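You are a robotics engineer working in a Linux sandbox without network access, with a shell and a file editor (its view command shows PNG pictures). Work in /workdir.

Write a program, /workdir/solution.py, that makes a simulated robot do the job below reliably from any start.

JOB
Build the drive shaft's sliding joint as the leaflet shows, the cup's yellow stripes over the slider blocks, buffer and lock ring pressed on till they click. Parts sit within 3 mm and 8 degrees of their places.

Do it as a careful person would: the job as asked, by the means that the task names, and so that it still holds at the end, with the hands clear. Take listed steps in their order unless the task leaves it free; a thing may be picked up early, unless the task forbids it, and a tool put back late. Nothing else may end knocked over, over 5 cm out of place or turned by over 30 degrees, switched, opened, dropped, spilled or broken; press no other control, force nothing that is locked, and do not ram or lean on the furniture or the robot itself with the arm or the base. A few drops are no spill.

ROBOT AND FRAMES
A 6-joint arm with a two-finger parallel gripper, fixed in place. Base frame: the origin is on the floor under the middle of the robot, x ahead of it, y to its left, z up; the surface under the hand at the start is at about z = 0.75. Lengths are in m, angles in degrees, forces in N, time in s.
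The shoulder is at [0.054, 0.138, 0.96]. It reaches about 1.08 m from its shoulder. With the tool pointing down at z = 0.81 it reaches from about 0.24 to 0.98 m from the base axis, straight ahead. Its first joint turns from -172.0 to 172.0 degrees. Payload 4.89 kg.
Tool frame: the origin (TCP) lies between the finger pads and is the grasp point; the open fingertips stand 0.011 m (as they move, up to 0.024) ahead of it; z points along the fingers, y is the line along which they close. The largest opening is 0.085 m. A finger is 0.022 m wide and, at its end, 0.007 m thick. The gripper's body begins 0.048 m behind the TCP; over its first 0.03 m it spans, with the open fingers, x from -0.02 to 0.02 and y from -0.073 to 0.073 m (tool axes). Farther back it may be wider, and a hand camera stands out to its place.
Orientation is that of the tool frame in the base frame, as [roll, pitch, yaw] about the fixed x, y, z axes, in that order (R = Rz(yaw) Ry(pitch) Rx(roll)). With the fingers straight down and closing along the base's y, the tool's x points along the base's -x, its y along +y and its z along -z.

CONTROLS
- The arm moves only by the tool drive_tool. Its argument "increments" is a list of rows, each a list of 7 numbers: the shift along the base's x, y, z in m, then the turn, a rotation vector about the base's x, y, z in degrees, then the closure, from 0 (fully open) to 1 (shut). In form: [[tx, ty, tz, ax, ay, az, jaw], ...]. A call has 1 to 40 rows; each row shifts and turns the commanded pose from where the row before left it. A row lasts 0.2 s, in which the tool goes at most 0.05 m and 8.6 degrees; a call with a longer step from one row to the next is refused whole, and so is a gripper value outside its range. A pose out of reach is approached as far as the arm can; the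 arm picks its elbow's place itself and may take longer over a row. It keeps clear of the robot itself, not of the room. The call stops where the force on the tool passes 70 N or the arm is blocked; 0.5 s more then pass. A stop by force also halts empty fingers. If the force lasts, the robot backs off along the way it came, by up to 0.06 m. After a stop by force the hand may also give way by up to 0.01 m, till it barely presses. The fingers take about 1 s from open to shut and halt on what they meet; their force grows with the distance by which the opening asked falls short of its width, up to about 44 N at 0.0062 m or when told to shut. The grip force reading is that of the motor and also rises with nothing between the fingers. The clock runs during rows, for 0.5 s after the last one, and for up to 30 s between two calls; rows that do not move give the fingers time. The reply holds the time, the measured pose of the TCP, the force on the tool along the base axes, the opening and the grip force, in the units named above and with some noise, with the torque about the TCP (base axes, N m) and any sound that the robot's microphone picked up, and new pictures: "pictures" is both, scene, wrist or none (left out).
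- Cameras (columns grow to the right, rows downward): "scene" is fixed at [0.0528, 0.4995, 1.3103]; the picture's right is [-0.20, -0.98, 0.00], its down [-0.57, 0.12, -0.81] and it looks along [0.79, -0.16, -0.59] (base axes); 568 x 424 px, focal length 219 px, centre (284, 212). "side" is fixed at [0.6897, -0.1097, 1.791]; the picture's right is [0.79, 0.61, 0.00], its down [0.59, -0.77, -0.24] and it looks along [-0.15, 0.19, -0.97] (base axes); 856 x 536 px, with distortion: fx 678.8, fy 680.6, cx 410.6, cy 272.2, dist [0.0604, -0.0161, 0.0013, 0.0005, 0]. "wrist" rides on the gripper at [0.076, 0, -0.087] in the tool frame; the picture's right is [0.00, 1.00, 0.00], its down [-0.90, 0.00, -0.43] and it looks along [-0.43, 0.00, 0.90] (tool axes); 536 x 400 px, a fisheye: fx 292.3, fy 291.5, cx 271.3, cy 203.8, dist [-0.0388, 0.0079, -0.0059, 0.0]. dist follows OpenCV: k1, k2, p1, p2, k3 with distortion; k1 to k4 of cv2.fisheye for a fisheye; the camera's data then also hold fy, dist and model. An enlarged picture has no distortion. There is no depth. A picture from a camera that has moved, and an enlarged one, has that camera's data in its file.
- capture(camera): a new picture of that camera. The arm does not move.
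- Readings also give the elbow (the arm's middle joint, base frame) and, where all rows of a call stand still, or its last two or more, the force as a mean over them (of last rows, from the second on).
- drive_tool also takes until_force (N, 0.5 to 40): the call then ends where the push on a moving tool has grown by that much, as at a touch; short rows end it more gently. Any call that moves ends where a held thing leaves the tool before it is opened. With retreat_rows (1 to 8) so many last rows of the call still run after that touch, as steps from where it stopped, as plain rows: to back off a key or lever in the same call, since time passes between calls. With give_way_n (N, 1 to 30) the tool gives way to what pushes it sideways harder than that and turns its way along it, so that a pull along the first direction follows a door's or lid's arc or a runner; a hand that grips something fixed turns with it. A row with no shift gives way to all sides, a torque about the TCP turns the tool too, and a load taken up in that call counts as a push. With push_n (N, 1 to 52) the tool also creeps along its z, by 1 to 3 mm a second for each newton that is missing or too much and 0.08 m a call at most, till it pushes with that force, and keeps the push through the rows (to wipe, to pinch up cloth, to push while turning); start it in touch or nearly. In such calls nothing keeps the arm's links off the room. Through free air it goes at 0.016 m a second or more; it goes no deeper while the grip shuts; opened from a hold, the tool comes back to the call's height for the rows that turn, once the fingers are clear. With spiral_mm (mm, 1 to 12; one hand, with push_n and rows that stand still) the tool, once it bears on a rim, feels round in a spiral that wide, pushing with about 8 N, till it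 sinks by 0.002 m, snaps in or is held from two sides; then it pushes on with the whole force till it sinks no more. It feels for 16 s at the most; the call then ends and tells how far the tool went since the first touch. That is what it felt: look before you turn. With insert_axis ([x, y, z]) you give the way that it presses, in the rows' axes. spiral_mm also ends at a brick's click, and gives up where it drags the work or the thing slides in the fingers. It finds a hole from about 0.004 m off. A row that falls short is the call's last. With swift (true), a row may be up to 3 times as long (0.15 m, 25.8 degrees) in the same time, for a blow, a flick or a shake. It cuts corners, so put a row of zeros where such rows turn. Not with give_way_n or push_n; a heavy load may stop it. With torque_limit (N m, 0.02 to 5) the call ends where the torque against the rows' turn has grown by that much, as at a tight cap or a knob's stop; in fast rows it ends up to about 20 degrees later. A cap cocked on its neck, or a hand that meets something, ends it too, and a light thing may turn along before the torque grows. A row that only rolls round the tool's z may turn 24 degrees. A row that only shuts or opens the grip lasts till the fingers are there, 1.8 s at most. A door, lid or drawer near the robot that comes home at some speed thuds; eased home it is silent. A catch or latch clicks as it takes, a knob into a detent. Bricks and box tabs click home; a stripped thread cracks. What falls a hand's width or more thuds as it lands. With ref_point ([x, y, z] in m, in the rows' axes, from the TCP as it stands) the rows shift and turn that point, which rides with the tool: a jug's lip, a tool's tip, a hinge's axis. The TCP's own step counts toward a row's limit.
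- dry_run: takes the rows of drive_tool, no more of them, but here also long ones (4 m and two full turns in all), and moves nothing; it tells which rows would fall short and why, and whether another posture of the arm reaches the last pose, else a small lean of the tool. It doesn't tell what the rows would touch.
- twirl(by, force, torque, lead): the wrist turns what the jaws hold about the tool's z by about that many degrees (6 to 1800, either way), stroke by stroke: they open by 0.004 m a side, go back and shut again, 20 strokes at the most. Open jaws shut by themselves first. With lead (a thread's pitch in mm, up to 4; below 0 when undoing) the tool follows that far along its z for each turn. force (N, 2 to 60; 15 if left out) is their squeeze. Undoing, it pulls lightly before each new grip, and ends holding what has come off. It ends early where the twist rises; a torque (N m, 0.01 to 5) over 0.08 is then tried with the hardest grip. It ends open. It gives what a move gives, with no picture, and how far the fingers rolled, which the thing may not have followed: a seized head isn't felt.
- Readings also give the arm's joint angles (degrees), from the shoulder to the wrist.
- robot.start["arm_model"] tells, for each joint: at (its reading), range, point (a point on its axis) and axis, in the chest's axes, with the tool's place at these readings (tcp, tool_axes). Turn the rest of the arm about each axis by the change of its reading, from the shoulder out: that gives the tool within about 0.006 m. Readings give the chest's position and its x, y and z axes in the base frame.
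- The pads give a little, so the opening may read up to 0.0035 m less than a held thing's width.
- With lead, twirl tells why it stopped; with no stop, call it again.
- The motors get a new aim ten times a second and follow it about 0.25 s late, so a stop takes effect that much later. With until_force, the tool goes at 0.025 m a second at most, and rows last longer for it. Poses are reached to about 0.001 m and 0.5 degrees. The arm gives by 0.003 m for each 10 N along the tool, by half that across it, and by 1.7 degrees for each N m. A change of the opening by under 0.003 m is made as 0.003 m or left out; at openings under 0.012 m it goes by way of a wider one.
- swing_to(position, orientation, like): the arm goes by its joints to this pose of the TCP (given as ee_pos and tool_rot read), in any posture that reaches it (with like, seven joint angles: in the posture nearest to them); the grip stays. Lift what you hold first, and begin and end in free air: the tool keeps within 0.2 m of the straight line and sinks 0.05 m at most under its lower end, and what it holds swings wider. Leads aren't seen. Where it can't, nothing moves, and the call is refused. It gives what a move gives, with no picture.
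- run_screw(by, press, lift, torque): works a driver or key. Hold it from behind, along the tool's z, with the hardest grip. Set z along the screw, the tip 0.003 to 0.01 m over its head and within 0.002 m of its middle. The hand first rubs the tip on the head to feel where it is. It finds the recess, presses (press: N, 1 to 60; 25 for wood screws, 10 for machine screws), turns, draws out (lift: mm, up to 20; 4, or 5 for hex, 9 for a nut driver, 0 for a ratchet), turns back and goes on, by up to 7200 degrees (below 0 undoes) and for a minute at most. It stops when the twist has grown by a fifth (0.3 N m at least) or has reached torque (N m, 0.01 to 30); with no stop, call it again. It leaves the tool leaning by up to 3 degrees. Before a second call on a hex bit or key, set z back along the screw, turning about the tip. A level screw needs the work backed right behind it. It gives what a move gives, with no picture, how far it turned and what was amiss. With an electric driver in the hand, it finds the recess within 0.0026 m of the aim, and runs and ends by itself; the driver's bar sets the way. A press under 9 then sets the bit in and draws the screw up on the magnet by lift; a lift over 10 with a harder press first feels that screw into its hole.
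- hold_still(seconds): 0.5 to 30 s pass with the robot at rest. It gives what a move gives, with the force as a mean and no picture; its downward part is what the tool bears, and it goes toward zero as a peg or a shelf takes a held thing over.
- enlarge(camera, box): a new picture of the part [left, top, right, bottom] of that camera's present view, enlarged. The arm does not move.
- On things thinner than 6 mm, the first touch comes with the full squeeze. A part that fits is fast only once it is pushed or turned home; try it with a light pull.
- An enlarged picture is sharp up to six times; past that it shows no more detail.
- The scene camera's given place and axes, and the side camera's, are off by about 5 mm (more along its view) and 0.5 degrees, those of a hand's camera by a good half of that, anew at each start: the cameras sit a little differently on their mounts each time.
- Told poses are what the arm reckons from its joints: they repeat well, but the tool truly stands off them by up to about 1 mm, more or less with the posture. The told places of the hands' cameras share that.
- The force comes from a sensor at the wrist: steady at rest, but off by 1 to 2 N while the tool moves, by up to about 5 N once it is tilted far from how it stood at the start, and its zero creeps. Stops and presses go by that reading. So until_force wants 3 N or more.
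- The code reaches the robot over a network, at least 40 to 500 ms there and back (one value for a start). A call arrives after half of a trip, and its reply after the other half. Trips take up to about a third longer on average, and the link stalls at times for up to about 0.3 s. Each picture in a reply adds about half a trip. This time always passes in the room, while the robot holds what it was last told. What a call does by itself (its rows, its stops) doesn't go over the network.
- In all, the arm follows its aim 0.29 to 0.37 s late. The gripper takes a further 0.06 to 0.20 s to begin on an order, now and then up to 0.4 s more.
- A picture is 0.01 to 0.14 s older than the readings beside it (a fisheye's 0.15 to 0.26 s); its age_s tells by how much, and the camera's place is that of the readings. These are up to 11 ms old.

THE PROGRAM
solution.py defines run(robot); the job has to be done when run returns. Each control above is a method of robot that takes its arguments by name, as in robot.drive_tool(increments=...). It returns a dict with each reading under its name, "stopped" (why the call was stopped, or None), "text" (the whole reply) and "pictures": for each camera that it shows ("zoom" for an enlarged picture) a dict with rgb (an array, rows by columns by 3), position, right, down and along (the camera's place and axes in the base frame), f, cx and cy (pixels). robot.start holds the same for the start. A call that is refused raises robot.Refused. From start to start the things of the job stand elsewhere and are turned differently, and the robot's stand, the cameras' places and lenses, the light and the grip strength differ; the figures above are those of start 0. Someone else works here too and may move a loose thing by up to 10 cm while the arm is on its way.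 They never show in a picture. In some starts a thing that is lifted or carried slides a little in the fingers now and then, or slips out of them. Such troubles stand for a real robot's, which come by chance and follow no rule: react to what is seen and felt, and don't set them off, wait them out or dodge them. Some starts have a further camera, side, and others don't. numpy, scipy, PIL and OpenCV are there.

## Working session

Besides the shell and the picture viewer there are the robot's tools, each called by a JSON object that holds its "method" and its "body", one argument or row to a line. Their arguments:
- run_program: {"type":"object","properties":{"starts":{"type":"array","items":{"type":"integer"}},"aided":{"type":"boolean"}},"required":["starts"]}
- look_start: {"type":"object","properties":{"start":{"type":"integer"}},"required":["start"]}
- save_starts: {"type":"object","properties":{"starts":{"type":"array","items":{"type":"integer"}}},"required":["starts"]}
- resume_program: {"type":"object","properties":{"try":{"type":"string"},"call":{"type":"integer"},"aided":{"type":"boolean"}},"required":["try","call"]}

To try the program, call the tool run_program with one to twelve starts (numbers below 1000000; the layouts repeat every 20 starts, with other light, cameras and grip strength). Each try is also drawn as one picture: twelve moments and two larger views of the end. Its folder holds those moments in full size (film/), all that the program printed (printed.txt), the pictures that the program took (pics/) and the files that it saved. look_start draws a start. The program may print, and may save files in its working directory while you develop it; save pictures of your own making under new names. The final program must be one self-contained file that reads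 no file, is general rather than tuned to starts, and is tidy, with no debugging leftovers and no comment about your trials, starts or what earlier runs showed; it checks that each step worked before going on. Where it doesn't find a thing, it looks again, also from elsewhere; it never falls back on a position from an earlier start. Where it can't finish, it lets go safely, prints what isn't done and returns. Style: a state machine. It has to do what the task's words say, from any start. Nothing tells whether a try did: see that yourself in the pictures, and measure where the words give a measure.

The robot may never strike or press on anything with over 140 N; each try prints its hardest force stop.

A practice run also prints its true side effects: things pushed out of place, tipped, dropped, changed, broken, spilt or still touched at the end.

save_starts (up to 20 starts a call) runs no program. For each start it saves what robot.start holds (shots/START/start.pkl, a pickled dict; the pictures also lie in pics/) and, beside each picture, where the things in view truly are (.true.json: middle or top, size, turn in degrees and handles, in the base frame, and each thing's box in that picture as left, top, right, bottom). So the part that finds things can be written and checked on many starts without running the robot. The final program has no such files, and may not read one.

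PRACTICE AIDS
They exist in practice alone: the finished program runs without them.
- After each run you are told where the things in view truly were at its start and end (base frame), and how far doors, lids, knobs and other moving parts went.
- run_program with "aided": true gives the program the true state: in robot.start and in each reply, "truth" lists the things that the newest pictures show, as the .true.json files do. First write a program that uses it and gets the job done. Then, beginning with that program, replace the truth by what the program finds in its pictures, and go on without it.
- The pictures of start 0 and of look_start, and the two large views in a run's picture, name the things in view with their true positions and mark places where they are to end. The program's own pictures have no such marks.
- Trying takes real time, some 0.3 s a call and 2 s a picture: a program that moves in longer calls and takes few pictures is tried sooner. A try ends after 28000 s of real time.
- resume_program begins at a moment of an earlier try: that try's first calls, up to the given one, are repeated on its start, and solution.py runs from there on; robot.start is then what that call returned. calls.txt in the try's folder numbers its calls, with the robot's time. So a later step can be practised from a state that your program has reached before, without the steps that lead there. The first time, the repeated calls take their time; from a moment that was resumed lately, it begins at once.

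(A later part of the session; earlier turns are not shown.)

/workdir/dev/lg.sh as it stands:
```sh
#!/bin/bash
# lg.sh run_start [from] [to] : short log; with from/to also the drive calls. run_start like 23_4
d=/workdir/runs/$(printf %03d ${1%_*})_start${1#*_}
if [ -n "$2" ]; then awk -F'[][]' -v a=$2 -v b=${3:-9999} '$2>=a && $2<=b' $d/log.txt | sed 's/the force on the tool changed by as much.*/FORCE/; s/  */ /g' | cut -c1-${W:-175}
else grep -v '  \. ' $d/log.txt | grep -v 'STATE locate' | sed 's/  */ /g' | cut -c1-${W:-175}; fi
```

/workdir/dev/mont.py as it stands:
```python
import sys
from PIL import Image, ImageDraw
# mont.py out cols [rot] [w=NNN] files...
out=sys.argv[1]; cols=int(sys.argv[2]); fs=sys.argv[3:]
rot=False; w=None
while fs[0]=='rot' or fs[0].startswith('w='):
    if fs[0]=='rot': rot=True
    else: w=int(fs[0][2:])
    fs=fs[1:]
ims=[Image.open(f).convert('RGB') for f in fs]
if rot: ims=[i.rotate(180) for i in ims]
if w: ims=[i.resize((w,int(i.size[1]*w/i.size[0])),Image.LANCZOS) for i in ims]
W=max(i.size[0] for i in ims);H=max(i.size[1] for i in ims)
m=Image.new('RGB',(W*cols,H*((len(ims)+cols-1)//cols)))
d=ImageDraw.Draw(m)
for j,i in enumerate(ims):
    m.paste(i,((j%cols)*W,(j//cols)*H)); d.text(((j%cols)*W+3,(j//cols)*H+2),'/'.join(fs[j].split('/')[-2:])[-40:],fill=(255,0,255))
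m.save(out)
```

View /tmp/m.png

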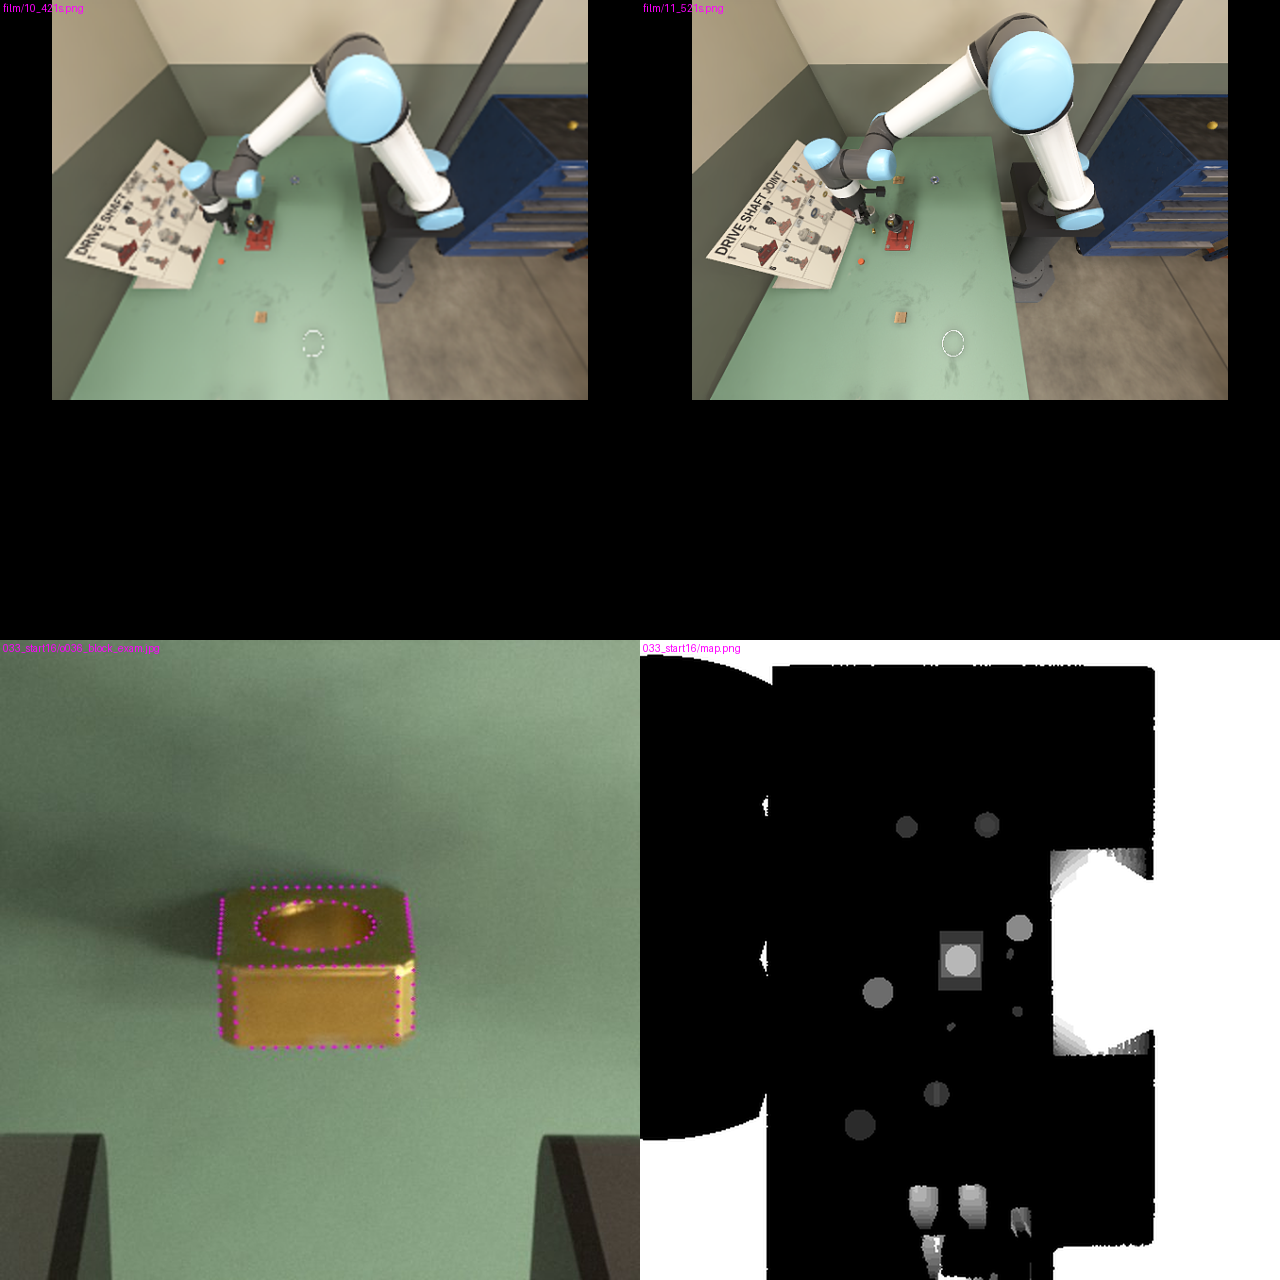

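```bash
cd /workdir && W=200 dev/lg.sh 33_9 | sed -n '/STATE approach buffer/,$p' | head -50 | cut -c1-170
```

```text
[223] STATE approach buffer t470 cpu21
[225] fit o052_buffer_exam q 0.94 p [ 662.7 -127.4 756.7] moved [-0.3 0.2 0.5] rot [-0. -0. -0.] err [-0.3, -0.4, 0.7] yaw 38 tilt 0
[225] STATE pick buffer t476 cpu21
[228] fit o053_buffer_conf q 0.94 p [ 662.6 -127.5 756.9] moved [-0.1 -0.1 0.2] rot [ 0. -0. 0.] err [-0.4, -0.5, 0.9] yaw 38 tilt 0
[230] fit o054_buffer_conf q 0.94 p [ 662.7 -127.4 757. ] moved [ 0. -0.1 0.3] rot [-0. -0. -0.] err [-0.3, -0.4, 1.0] yaw 38 tilt 0
[232] fit o055_buffer_meas q 0.89 p [ 662.9 -127.1 756.7] moved [-0.2 0. -0. ] rot [-0. -0. 0.] err [-0.1, -0.1, 0.7] yaw 38 tilt 0
[232] STATE seat_part buffer t486 cpu22
[233] TROUBLE Setback the arm was stopped: stopped in row 19: the held thing left the tool; the commanded pose is now the measured one
[233] STATE recover buffer t491 cpu22
[240] fit o056_buffer_exam q 0.16 p [ 543.6 -122.4 756.1] moved [-2.3 -2.1 -0. ] rot [-0. 0. 0.] err [-3.4, -3.4, -3.9] yaw -170 tilt 90
[240] fit o057_buffer_exam q 0.97 p [ 547.4 -119. 760.1] moved [ 8.4 -4.5 -0. ] rot [-0. 0. 99.9] err [0.4, 0.0, 0.1] yaw -170 tilt 90
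[240] fit o058_buffer_exam q 0.24 p [ 546.9 -122.6 756.4] moved [ 1.1 -1.7 0.2] rot [-6.2 1.8 -0. ] err [-0.1, -3.6, -3.6] yaw -170 tilt 90
[240] fit o059_buffer_exam q 0.23 p [ 547.1 -121.6 760.2] moved [ 1.2 -1.2 0. ] rot [-0. 0. 0.] err [0.1, -2.6, 0.2] yaw -170 tilt 90
[240] fit o060_buffer_exam q 0.97 p [ 546.6 -118.8 762.4] moved [ 7.5 -4.3 -1.7] rot [-0.2 0.2 99.8] err [-0.4, 0.2, 2.4] yaw -170 tilt 90
[240] fit o061_buffer_exam q 0.24 p [ 545.6 -122.3 760.3] moved [-0.2 -1.4 0.1] rot [-6.1 1.3 0. ] err [-1.4, -3.3, 0.3] yaw -170 tilt 90
[240] fit o062_buffer_exam q 0.20 p [ 545.5 -121.3 764.1] moved [-0.5 -1. -0. ] rot [-0. 0. 0.] err [-1.5, -2.3, 4.1] yaw -170 tilt 90
[240] fit o063_buffer_exam q 0.90 p [ 545.2 -118.6 765.7] moved [ 6.2 -4.1 -2.4] rot [-0.4 0.3 99.8] err [-1.8, 0.4, 5.7] yaw -170 tilt 90
[240] fit o064_buffer_exam q 0.21 p [ 544.4 -122.1 764.1] moved [-1.5 -1.1 -0.1] rot [-6.3 0.7 -0. ] err [-2.6, -3.1, 4.1] yaw -170 tilt 90
[240] fit o065_buffer_exam q 0.23 p [ 543.7 -121.3 768.1] moved [-2.3 -0.9 -0. ] rot [-0. -0. 0.] err [-3.3, -2.3, 8.1] yaw -170 tilt 90
[240] fit o066_buffer_exam q 0.64 p [ 543.3 -118.2 771.5] moved [ 4.3 -3.7 -0.6] rot [-0.4 0.3 99.8] err [-3.7, 0.8, 11.5] yaw -170 tilt 90
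[240] fit o067_buffer_exam q 0.24 p [ 542.8 -121.9 767.7] moved [-3.4 -0.9 -0.5] rot [-6.4 -1.5 -0.1] err [-4.2, -2.9, 7.7] yaw -170 tilt 90
[240] STATE approach buffer t503 cpu24
[242] fit o068_buffer_exam q 0.22 p [ 547.9 -124.4 756.2] moved [ 0.5 -5.4 0.1] rot [-0. 0. 0.] err [0.9, -5.4, -3.8] yaw -170 tilt 90
[242] fit o069_buffer_exam q 0.91 p [ 547.1 -118.4 760.7] moved [ 6.6 -5.2 0.6] rot [ 0.3 -0.3 99.9] err [0.1, 0.6, 0.7] yaw -170 tilt 90
[242] fit o070_buffer_exam q 0.37 p [ 547.5 -121.7 757.9] moved [ 0.4 -2.1 1.7] rot [-5.3 3.1 -0.1] err [0.5, -2.7, -2.1] yaw -170 tilt 90
[242] fit o071_buffer_exam q 0.25 p [ 547.5 -120.5 760.2] moved [ 0.1 -1.5 0. ] rot [ 0. 0. -0.] err [0.5, -1.5, 0.2] yaw -170 tilt 90
[242] fit o072_buffer_exam q 0.91 p [ 547.1 -118.2 760.9] moved [ 6.6 -5. -3.2] rot [ 0.2 -0.2 99.9] err [0.1, 0.8, 0.9] yaw -170 tilt 90
[242] fit o073_buffer_exam q 0.34 p [ 547. -118.5 761. ] moved [-0.4 0.8 0.8] rot [-3.4 0.3 0. ] err [-0.0, 0.5, 1.0] yaw -170 tilt 90
[242] fit o074_buffer_exam q 0.41 p [ 546.8 -117. 763.8] moved [-0.6 2. -0.3] rot [ 0. -0. 0.] err [-0.2, 2.0, 3.8] yaw -170 tilt 90
[242] fit o075_buffer_exam q 0.91 p [ 547. -118. 761.1] moved [ 6.5 -4.8 -7. ] rot [ 0.1 -0.1 99.9] err [0.0, 1.0, 1.1] yaw -170 tilt 90
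[242] fit o076_buffer_exam q 0.31 p [ 546.8 -116.6 762.7] moved [-0.5 2.5 -1.4] rot [-1.3 1.4 -0. ] err [-0.2, 2.4, 2.7] yaw -170 tilt 90
[242] fit o077_buffer_exam q 0.21 p [ 545.7 -111.7 767.9] moved [-1.8 7.3 -0.2] rot [-0. 0. 0.] err [-1.3, 7.3, 7.9] yaw -170 tilt 90
[242] fit o078_buffer_exam q 0.31 p [ 545.4 -109.7 767.4] moved [ 4.8 3.5 -5.1] rot [ 3.5 -3.1 100. ] err [-1.6, 9.3, 7.4] yaw -170 tilt 90
[242] fit o079_buffer_exam q 0.31 p [ 546.6 -114.6 764.5] moved [-0.7 4.2 -3.6] rot [1.2 1.3 0. ] err [-0.4, 4.4, 4.5] yaw -170 tilt 90
[242] STATE pick buffer t510 cpu25
[247] TROUBLE Setback something is in the way at the buffer
[247] STATE recover buffer t521 cpu25
[250] STATE approach buffer t526 cpu25
[252] fit o080_buffer_exam q 0.24 p [ 547.9 -124.3 756.3] moved [ 0.7 -6. 0.1] rot [-0. 0. -0.] err [0.9, -5.3, -3.7] yaw -170 tilt 90
[252] fit o081_buffer_exam q 0.92 p [ 547. -118.2 760.9] moved [ 6.8 -5.7 0.8] rot [ 0.3 -0.3 99.9] err [0.0, 0.8, 0.9] yaw -170 tilt 90
[252] fit o082_buffer_exam q 0.37 p [ 547.4 -121.3 758.2] moved [ 0.6 -2.4 2. ] rot [-5.3 2.9 -0.1] err [0.4, -2.3, -1.8] yaw -170 tilt 90
[252] fit o083_buffer_exam q 0.23 p [ 547.1 -120.9 760.4] moved [ 0. -2.6 0.2] rot [-0. -0. -0.] err [0.1, -1.9, 0.4] yaw -170 tilt 90
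[252] fit o084_buffer_exam q 0.92 p [ 547. -118. 761.1] moved [ 6.8 -5.5 -3. ] rot [ 0.2 -0.2 99.9] err [-0.0, 1.0, 1.1] yaw -170 tilt 90
[252] fit o085_buffer_exam q 0.32 p [ 546.9 -118.5 761.1] moved [-0.2 0.2 0.9] rot [-3.1 0.3 -0. ] err [-0.1, 0.5, 1.1] yaw -170 tilt 90
[252] fit o086_buffer_exam q 0.44 p [ 546.8 -117. 763.9] moved [-0.4 1.4 -0.3] rot [0. 0. 0.] err [-0.2, 2.0, 3.9] yaw -170 tilt 90
[252] fit o087_buffer_exam q 0.92 p [ 546.9 -117.8 761.3] moved [ 6.7 -5.3 -6.8] rot [ 0.1 -0.1 99.9] err [-0.1, 1.2, 1.3] yaw -170 tilt 90
[252] fit o088_buffer_exam q 0.30 p [ 546.7 -116.5 762.9] moved [-0.3 1.9 -1.2] rot [-0.7 1.1 0. ] err [-0.3, 2.5, 2.9] yaw -170 tilt 90
[252] fit o089_buffer_exam q 0.18 p [ 546. -111.9 767.9] moved [-1.1 6.5 -0.2] rot [ 0. -0. 0.] err [-1.0, 7.1, 7.9] yaw -170 tilt 90
[252] fit o090_buffer_exam q 0.29 p [ 545.1 -109.7 767.7] moved [ 4.8 2.9 -4.9] rot [ 3.4 -2.8 99.2] err [-1.9, 9.3, 7.7] yaw -170 tilt 90
[252] fit o091_buffer_exam q 0.29 p [ 546.4 -114.5 764.8] moved [-0.5 3.7 -3.4] rot [1.7 1.4 0. ] err [-0.6, 4.5, 4.8] yaw -170 tilt 90
```

```bash
cd /workdir && W=200 dev/lg.sh 33_9 232 275 | grep -v ' fit '; python3 dev/mont.py /tmp/m.png 3 w=420 runs/033_start9/o057_buffer_exam.jpg runs/033_start9/o069_buffer_exam.jpg runs/033_start9/film/11*.png; ls runs/033_start9/s2[45]*; cat dev/off.py
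```

```text
[232] STATE seat_part buffer t486 cpu22
[233] . follow<travel<seat_part [ 35.9 -67.2 182. ] [179.9, 0.4, 175.8] F [0.1 0. 0.8] w8.7 g0 !! heard: thud | stopped in row 19: the held thing left the tool; the commanded pose is now the measured 
[233] TROUBLE Setback the arm was stopped: stopped in row 19: the held thing left the tool; the commanded pose is now the measured one
[233] STATE recover buffer t491 cpu22
[234] . rest<recover [ 35.8 -67.3 181.8] [179.8, 0.3, 175.8] F [ 0.4 -0.4 0.7] w8.7 g0 
[235] . grip<recover [ 35.8 -67.3 181.8] [179.8, 0.3, 175.8] F [ 0.4 -0.4 0.6] w16.7 g0 
[236] . shift<back_off<recover [ 35.5 -67.1 231.8] [179.8, 0.3, 175.8] F [0.2 0.2 0.1] w16.7 g0 
[236] STATE locate buffer t496 cpu22
[237] . follow<travel<overlook<locate [ 12. -67.1 333.2] [-179.9, 0.0, -179.8] F [ 0.7 -0.3 0.5] w85.1 g0 
[239] . follow<travel<search<locate [ -77.7 -138.8 229.4] [179.8, 0.1, 166.2] F [ 0.4 -0.2 0.3] w85.1 g0 
[240] STATE approach buffer t503 cpu24
[241] . follow<travel<approach [ -36.2 -131.8 86.8] [179.9, 30.2, 99.9] F [-0. -0.4 1.4] w30.0 g0 
[242] STATE pick buffer t510 cpu25
[243] . follow<move<place<pick [ -36.7 -131.2 44.1] [179.9, 30.2, 99.9] F [-0.3 -0.3 1.7] w30.0 g0 
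[244] . shift<place<pick [ -35.1 -132.2 44.1] [179.9, 30.2, 99.9] F [-0.6 -0.1 1.1] w30.0 g0 
[245] . shift<place<pick [ -36.5 -132.6 44.2] [179.9, 30.2, 99.9] F [-0.7 -0.1 1.3] w30.0 g0 
[246] . shift<place<pick [ -35. -132.2 44.3] [179.9, 30.2, 99.9] F [-0.5 -0.5 1.6] w30.0 g0 
[247] . feel<pick [ -35. -132.1 37.8] [180.0, 30.2, 99.9] F [-0.5 0.4 1.9] w30.0 g0 !! stopped in row 4: FORCE
[247] TROUBLE Setback something is in the way at the buffer
[247] STATE recover buffer t521 cpu25
[248] . rest<recover [ -34.9 -132.2 37.8] [179.9, 30.2, 99.9] F [-0.8 0. 1.6] w30.0 g0 
[249] . grip<recover [ -34.9 -132.2 37.8] [179.9, 30.2, 99.9] F [-0.8 -0. 1.4] w38.0 g0 
[250] . shift<back_off<recover [ -35.3 -132.4 87.5] [179.9, 30.2, 99.9] F [-0.7 -0.3 0.8] w38.0 g0 
[250] STATE locate buffer t526 cpu25
[250] STATE approach buffer t526 cpu25
[251] . follow<travel<approach [ -36.5 -132.5 87.3] [-179.8, 30.0, 100.1] F [-0.2 -0.4 1.4] w30.0 g0 
[252] STATE pick buffer t529 cpu27
[253] . follow<move<place<pick [ -36.6 -132. 43.6] [-179.8, 30.0, 100.1] F [-0.2 -0.5 1.5] w30.0 g0 
[254] . shift<place<pick [ -35.4 -132. 44.9] [-179.8, 30.0, 100.1] F [-0.5 -0.1 1.1] w30.0 g0 
[255] . shift<place<pick [ -36.4 -132.1 44.5] [-179.8, 30.0, 100.1] F [-0.6 -0. 1.2] w30.0 g0 
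[256] . feel<pick [ -36.2 -132. 37.5] [-179.8, 30.0, 100.1] F [ 0. -0.6 2.4] w30.0 g0 !! stopped in row 4: FORCE
[256] TROUBLE Setback something is in the way at the buffer
[256] STATE recover buffer t539 cpu27
[257] . rest<recover [ -36.2 -132.1 37.6] [-179.8, 30.0, 100.1] F [-0.2 -0.4 2. ] w30.0 g0 
[258] . grip<recover [ -36.2 -132.1 37.6] [-179.8, 30.0, 100.1] F [-0.2 -0.6 1.7] w38.0 g0 
[259] . shift<back_off<recover [ -36.2 -132. 87.6] [-179.8, 30.0, 100.1] F [-0.9 -0.7 0.9] w38.0 g0 
[259] STATE locate buffer t544 cpu27
[259] STATE approach buffer t544 cpu27
[260] . follow<travel<approach [ -36.2 -131.7 87.7] [-179.8, 30.0, 100.1] F [-0.1 -0.5 1.6] w30.0 g0 
[261] STATE pick buffer t547 cpu29
[262] . follow<move<place<pick [ -35.2 -132. 44.4] [-179.8, 30.0, 100.1] F [-0.1 -0.1 1.7] w30.0 g0 
[263] . feel<pick [ -35. -132.1 37.7] [-179.7, 30.0, 100.1] F [-0.3 -0.3 2.5] w30.0 g0 !! stopped in row 4: FORCE
[263] TROUBLE Setback something is in the way at the buffer
[263] STATE recover buffer t553 cpu29
[264] . rest<recover [ -35. -132.1 37.8] [-179.8, 30.0, 100.1] F [-0.3 -0.4 2.1] w30.4 g0 
[265] . grip<recover [ -35. -132.1 37.8] [-179.8, 30.0, 100.1] F [-0.2 -0.6 1.7] w38.4 g0 
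[266] . shift<back_off<recover [ -35.5 -132.7 87.6] [-179.8, 30.0, 100.1] F [-0.5 -0.1 0.7] w38.4 g0 
[266] STATE locate buffer t558 cpu29
[266] STATE approach buffer t558 cpu29
[267] . follow<travel<approach [ -38.5 -126.8 82.7] [179.7, -59.7, -80.0] F [-0.8 -0.3 2.4] w30.4 g0 
[268] STATE pick buffer t566 cpu30
[269] . follow<move<place<pick [ -37.3 -128.1 41.5] [-177.7, -58.4, -80.5] F [-8.4 -2.2 10.8] w30.4 g0 
[270] . shift<place<pick [ -36.5 -127.9 39.9] [-177.2, -58.4, -80.2] F [-11.9 -3.9 9.2] w30.4 g0 
[271] . shift<place<pick [ -36.6 -127.7 39.6] [-177.0, -58.2, -80.3] F [-12.3 -4.7 10.1] w30.4 g0 
[272] . feel<pick [ -36.2 -127.4 38.3] [-176.2, -57.5, -80.8] F [-1.4 -0.7 1.4] w30.4 g0 !! stopped in row 3: FORCE
[272] TROUBLE Setback something is in the way at the buffer
[272] STATE recover buffer t575 cpu30
[273] . rest<recover [ -36.5 -127.3 38.6] [-176.5, -57.8, -80.7] F [-1.5 -0.7 2.1] w30.4 g0 
[274] . grip<recover [ -36.5 -127.4 38.6] [-176.5, -57.8, -80.7] F [-1.5 -0.7 2.1] w38.4 g0 
[275] . shift<back_off<recover [ -36.4 -127.2 88.2] [-176.5, -57.8, -80.7] F [-1.1 0. 1.5] w38.4 g0 
[275] STATE locate buffer t580 cpu30
[275] STATE approach buffer t580 cpu30
runs/033_start9/s240_approach.st
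runs/033_start9/s242_pick.st
runs/033_start9/s247_recover.st
runs/033_start9/s250_approach.st
runs/033_start9/s250_locate.st
runs/033_start9/s252_pick.st
runs/033_start9/s256_recover.st
runs/033_start9/s259_approach.st
runs/033_start9/s259_locate.st
import pickle,json,glob,sys
src=''.join(open('/workdir/src/'+f).read() for f in sorted(__import__('os').listdir('/workdir/src')) if f.endswith('.py'))
exec(src)
np.set_printoptions(precision=2,suppress=True,linewidth=200)
def start(s): return pickle.load(open(f'/workdir/shots/{s}/start.pkl','rb'))
def things(s):
    T={}
    for f in glob.glob(f'/workdir/shots/{s}/pics/*.true.json'):
        for t in json.load(open(f))['things']: T[(t['name'],tuple(t['centre']))]=t
    return list(T.values())
def wrist(st):
    return View(st['pictures']['wrist'],Pose(st['ee_pos'],Rotation.from_euler('xyz',st['tool_rot'],degrees=True).as_matrix()))
def load(fn):
    d=pickle.load(open(fn,'rb')); v=View.__new__(View)
    for k,x in d['view'].items(): setattr(v,k,Pose(*x) if isinstance(x,tuple) and len(x)==2 and np.shape(x[1])==(3,3) else x)
    v.rgb=cv2.imdecode(d['jpg'],1); v.tone=cv2.GaussianBlur(16*np.sqrt(v.rgb.astype(np.float32)+4),(0,0),0.9)
    d['v']=v; d['P']=Pose(*d['pose']); return d
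def draw(v,items,gamma=1.0,scale=1):
    im=(255*(v.rgb/255.)**gamma).astype(np.uint8); im=cv2.resize(im,None,fx=scale,fy=scale,interpolation=cv2.INTER_CUBIC)
    for shape,pose,screens in items:
        e=visible_edges(v,shape,pose,screens)
        for u in v.project(pose.out(e[:,0]))*scale-0.5: cv2.circle(im,(int(u[0]*16),int(u[1]*16)),16,(255,0,255),-1,cv2.LINE_AA,4)
    return im[...,::-1].copy()
def truth(d,name,near=None):
    c=[t for t in d['truth'] if name in t['name'].split()[-1]]
    return min(c,key=lambda t:np.linalg.norm(np.array(t['centre'])-(d['P'].p if near is None else near)))
```

View /tmp/m.png

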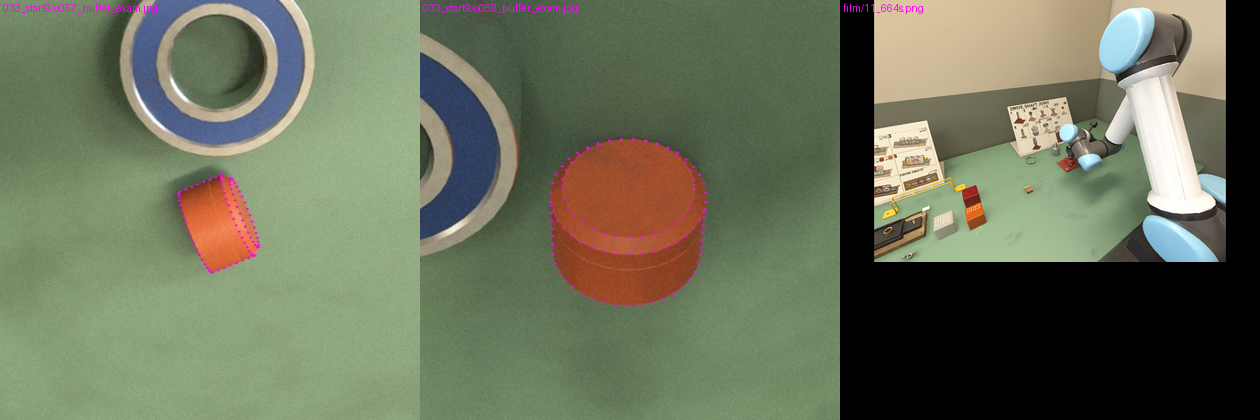

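```bash
cd /workdir && for s in 8 9 12 17; do echo == $s; grep -B7 -m1 'does not sit well' runs/033_start$s/log.txt | grep -v 'STATE' | sed 's/the force on the tool changed by as much.*/FORCE/; s/  */ /g' | cut -c1-190; done; echo; W=190 dev/lg.sh 33_17 | grep -B1 -A3 'in the way' | head; grep -n 'in the way' runs/033_start17/log.txt
```

```text
== 8
[160] fit o038_block_conf q 0.87 p [713.7 339.3 758.3] moved [-0.2 0. 0.1] rot [ 0. -0. 0.] err [0.7, -0.7, 0.3] yaw -177 tilt 0
[161] . grip<pick [ 28.5 209.1 27.1] [180.0, 0.1, -176.0] F [0.5 0.2 0.1] w16.8 g37 
[162] fit o039_block_meas q 0.86 p [713.6 339.2 758.1] moved [0.3 0.2 0. ] rot [-0. -0. 0.] err [0.6, -0.8, 0.1] yaw -176 tilt 0
[163] . follow<travel<hang_block [ -1.7 -5.4 173.9] [180.0, -0.2, -90.2] F [0.3 0.2 0.2] w16.8 g36 
[164] fit o040_block_meas q 0.69 p [678.1 128.7 904.9] moved [-0.2 0.3 0. ] rot [-0. 0. 0.] err [0.1, -0.3, -0.1] yaw -90 tilt 0
[164] fit o041_block_meas q 0.85 p [678. 130. 903.1] moved [-1.5 0.4 1.8] rot [-0. 1.1 0. ] err [0.0, 1.0, -1.9] yaw -90 tilt 0
[164] TROUBLE Setback the right slider block does not sit well in the fingers
== 9
[169] fit o038_block_conf q 0.80 p [608.8 118.5 758.9] moved [-0.3 0.4 0.2] rot [ 0. 0. -0.2] err [-0.2, -0.5, 0.9] yaw -39 tilt 0
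[170] . grip<pick [25. 91.5 26.3] [-179.9, 0.2, 141.8] F [0.7 0.4 0.5] w16.7 g41 
[171] fit o039_block_meas q 0.90 p [609. 118.3 758.7] moved [0.2 0.1 0. ] rot [ 0. -0. -0.] err [-0.0, 0.3, -0.3] yaw -38 tilt 0
[172] . follow<travel<hang_block [ -0.6 -4.1 173.2] [-179.7, 0.1, -90.2] F [1. 0.4 0.5] w16.7 g41 
[173] fit o040_block_meas q 0.74 p [579.4 30.9 905.6] moved [-0.1 0.1 0. ] rot [-0. 0. 0.] err [-0.6, -0.1, 0.6] yaw 89 tilt 0
[173] fit o041_block_meas q 0.97 p [579.3 32. 904.2] moved [-1.2 0.2 1.4] rot [0. 1. 0.] err [-0.7, 1.0, -0.8] yaw 89 tilt 0
[173] TROUBLE Setback the right slider block does not sit well in the fingers
== 12
[122] fit o031_block_conf q 0.76 p [816.2 141.1 758.9] moved [ 0.3 -0.2 0.3] rot [-0. 0. -0.5] err [0.2, 0.1, 0.9] yaw -83 tilt 0
[123] . grip<pick [ 87.2 106.5 26.2] [-180.0, 0.2, -82.8] F [-0.4 0. 0.5] w16.7 g43 
[124] fit o032_block_meas q 0.91 p [816.3 141.5 758.6] moved [-0.3 0.1 0. ] rot [-0. 0.1 -0. ] err [0.3, 0.5, -0.4] yaw -83 tilt 0
[125] . follow<travel<hang_block [ 0.8 5.2 173.8] [180.0, 0.2, 89.9] F [0. 0.2 0.4] w16.7 g43 
[126] fit o033_block_meas q 0.63 p [731. 32. 906.2] moved [1.6 0.1 0. ] rot [ 0. 0. -0.] err [-0.0, 1.0, 2.2] yaw 90 tilt 0
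[126] fit o034_block_meas q 0.88 p [731. 29.7 902.7] moved [-0.8 0.1 3.4] rot [ 0. 1.5 -0. ] err [0.0, -1.3, -1.3] yaw 90 tilt 0
[126] TROUBLE Setback the left slider block does not sit well in the fingers
== 17
[170] fit o041_block_conf q 0.79 p [742.4 288.5 758. ] moved [ 0.3 -0.2 -0.2] rot [ 0. -0. 0.] err [0.4, 0.5, 0.0] yaw 165 tilt 0
[171] . grip<pick [ 58.2 110.2 25.6] [180.0, 0.0, 164.6] F [ 0.1 -0.1 -0.4] w16.6 g41 
[172] fit o042_block_meas q 0.83 p [742.6 289.4 758.2] moved [-0.4 0.2 0. ] rot [ 0. -0. -0.] err [-0.4, 0.4, -0.8] yaw 165 tilt 0
[173] . follow<travel<hang_block [ -0.3 -4.6 172.2] [180.0, 0.3, -90.5] F [ 0.1 -0.1 -0.7] w16.6 g41 
[174] fit o043_block_meas q 0.51 p [679.3 179.2 904.8] moved [1.6 0.2 0. ] rot [ 0. -0.1 -0. ] err [-0.7, -1.8, 1.8] yaw -90 tilt 0
[174] fit o044_block_meas q 0.95 p [679.4 182.1 900.9] moved [-1.3 0.2 3.9] rot [ 0. 0.9 -0. ] err [-0.6, 1.1, -2.1] yaw -90 tilt 0
[174] TROUBLE Setback the right slider block does not sit well in the fingers

[101] fit o021_pin_conf q 0.40 p [629.2 462.4 754.8] moved [0.1 1.2 0.1] rot [-0. -0. 0.1] err [0.2, 6.4, -10.2] yaw -90 tilt 10
[102] TROUBLE Setback something is in the way at the cross pin
[102] STATE recover cross pin t194 cpu15
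[105] STATE approach cross pin t199 cpu15
[107] fit o022_pin_exam q 0.58 p [629.3 450.6 754.9] moved [ 0.1 -10.6 0.1] rot [ 0. -0. 88.7] err [0.3, -5.4, -10.1] yaw -90 tilt 10
94:[102] TROUBLE Setback something is in the way at the cross pin
```

```bash
cd /workdir && W=190 dev/lg.sh 33_17 | grep 'pin\|TROUBLE' | head -30; python3 dev/mont.py /tmp/m.png 4 w=380 runs/033_start17/o003*.jpg runs/033_start17/o004*.jpg runs/033_start17/o019*.jpg runs/033_start17/o020*.jpg runs/033_start17/o021*.jpg runs/033_start17/o022*.jpg runs/033_start17/o023*.jpg runs/033_start17/o024*.jpg
```

```text
[54] fit o003_pin_exam q 0.80 p [631.8 459.2 754.7] moved [ 3.5 4.1 -0. ] rot [-0. 0. 90.1] err [2.8, 3.2, -10.3] yaw -90 tilt 10
[54] fit o004_pin_exam q 0.84 p [628.7 456.2 764.7] moved [ 0.3 1.1 -0.1] rot [ 0. -0. 90.2] err [-0.3, 0.2, -0.3] yaw -90 tilt 10
[94] STATE approach cross pin t179 cpu14
[96] fit o019_pin_exam q 0.67 p [629.1 461.1 754.8] moved [0.4 5. 0. ] rot [-0. 0. 90.] err [0.1, 5.1, -10.2] yaw -90 tilt 10
[96] fit o020_pin_exam q 0.58 p [629.4 456. 764.7] moved [ 0.7 -0.2 -0. ] rot [ 0. -0. 88.2] err [0.4, 0.0, -0.3] yaw -90 tilt 10
[96] STATE pick cross pin t185 cpu14
[101] fit o021_pin_conf q 0.40 p [629.2 462.4 754.8] moved [0.1 1.2 0.1] rot [-0. -0. 0.1] err [0.2, 6.4, -10.2] yaw -90 tilt 10
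[102] TROUBLE Setback something is in the way at the cross pin
[102] STATE recover cross pin t194 cpu15
[105] STATE approach cross pin t199 cpu15
[107] fit o022_pin_exam q 0.58 p [629.3 450.6 754.9] moved [ 0.1 -10.6 0.1] rot [ 0. -0. 88.7] err [0.3, -5.4, -10.1] yaw -90 tilt 10
[107] fit o023_pin_exam q 0.83 p [629.2 456.4 764.8] moved [ 0. -4.8 0.1] rot [-0. 0. 90.1] err [0.2, 0.4, -0.2] yaw -90 tilt 10
[109] fit o024_pin_exam q 0.62 p [629.1 461. 754.8] moved [-0.1 4.7 0. ] rot [-0. 0. 90.] err [0.1, 5.0, -10.2] yaw -90 tilt 10
[109] fit o025_pin_exam q 0.59 p [629.4 455.8 764.7] moved [ 0.2 -0.5 -0. ] rot [-0. 0. 88.3] err [0.4, -0.2, -0.3] yaw -90 tilt 10
[109] STATE pick cross pin t213 cpu16
[111] fit o026_pin_conf q 0.66 p [629.4 456. 764.7] moved [0. 0.2 0. ] rot [-0. 0. 0.2] err [0.4, -0.0, -0.3] yaw -90 tilt 10
[113] fit o027_pin_conf q 0.66 p [629.3 456. 764.7] moved [-0. 0.2 -0. ] rot [-0. 0. 0.2] err [0.3, 0.0, -0.3] yaw -90 tilt 10
[115] fit o028_pin_meas q 0.59 p [629.4 455.9 764.7] moved [-0.1 0.2 -0. ] rot [-0. -0. -0.] err [-0.6, -0.1, -0.3] yaw -91 tilt 10
[115] STATE insert_pin cross pin t221 cpu16
[118] fit o029_pin_meas q 0.68 p [678.6 217.2 870.4] moved [0. 0.6 0. ] rot [ 0. 0. -0.] err [-0.4, 0.2, -0.6] yaw 91 tilt 10
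[128] STATE check cross pin t250 cpu16
[130] fit o030_pin_find q 0.79 p [679.7 181.6 870.5] moved [-0. 1.4 0.1] rot [0. 0. 0.4] err [-0.3, 0.6, -0.5] yaw 90 tilt 11
[130] TRUTH [('boot', [0, 0, 80], -34.0, 0), ('pin', [0, 1, 121], 90.0, 11)]
[157] TRUTH [('boot', [0, 0, 80], -34.0, 0), ('pin', [0, 0, 121], 88.0, 11), ('block', [1, 16, 120], -90.0, 0)]
[164] fit o038_pin_find q 0.67 p [676.9 180.4 869.3] moved [-2.9 -1.2 -1.1] rot [-0. -0. 0.3] err [-3.1, 0.4, -1.7] yaw 88 tilt 11
[164] TRUTH [('boot', [0, 0, 80], -34.0, 0), ('pin', [0, 0, 121], 88.0, 11), ('block', [1, 16, 120], -90.0, 0)]
[174] TROUBLE Setback the right slider block does not sit well in the fingers
[174] TRUTH [('boot', [0, 0, 80], -34.0, 0), ('pin', [0, 0, 121], 88.0, 11), ('block', [0, 1, 153], -90.0, 0), ('block', [1, 16, 120], -90.0, 0)]
[177] TROUBLE Setback the arm was stopped: stopped in row 25: the held thing left the tool; the commanded pose is now the measured one
[211] TRUTH [('boot', [0, 0, 80], -34.0, 0), ('pin', [0, 2, 121], 92.0, 11), ('block', [1, -16, 120], -90.0, 0), ('block', [-1, 18, 120], -85.0, 0)]
```

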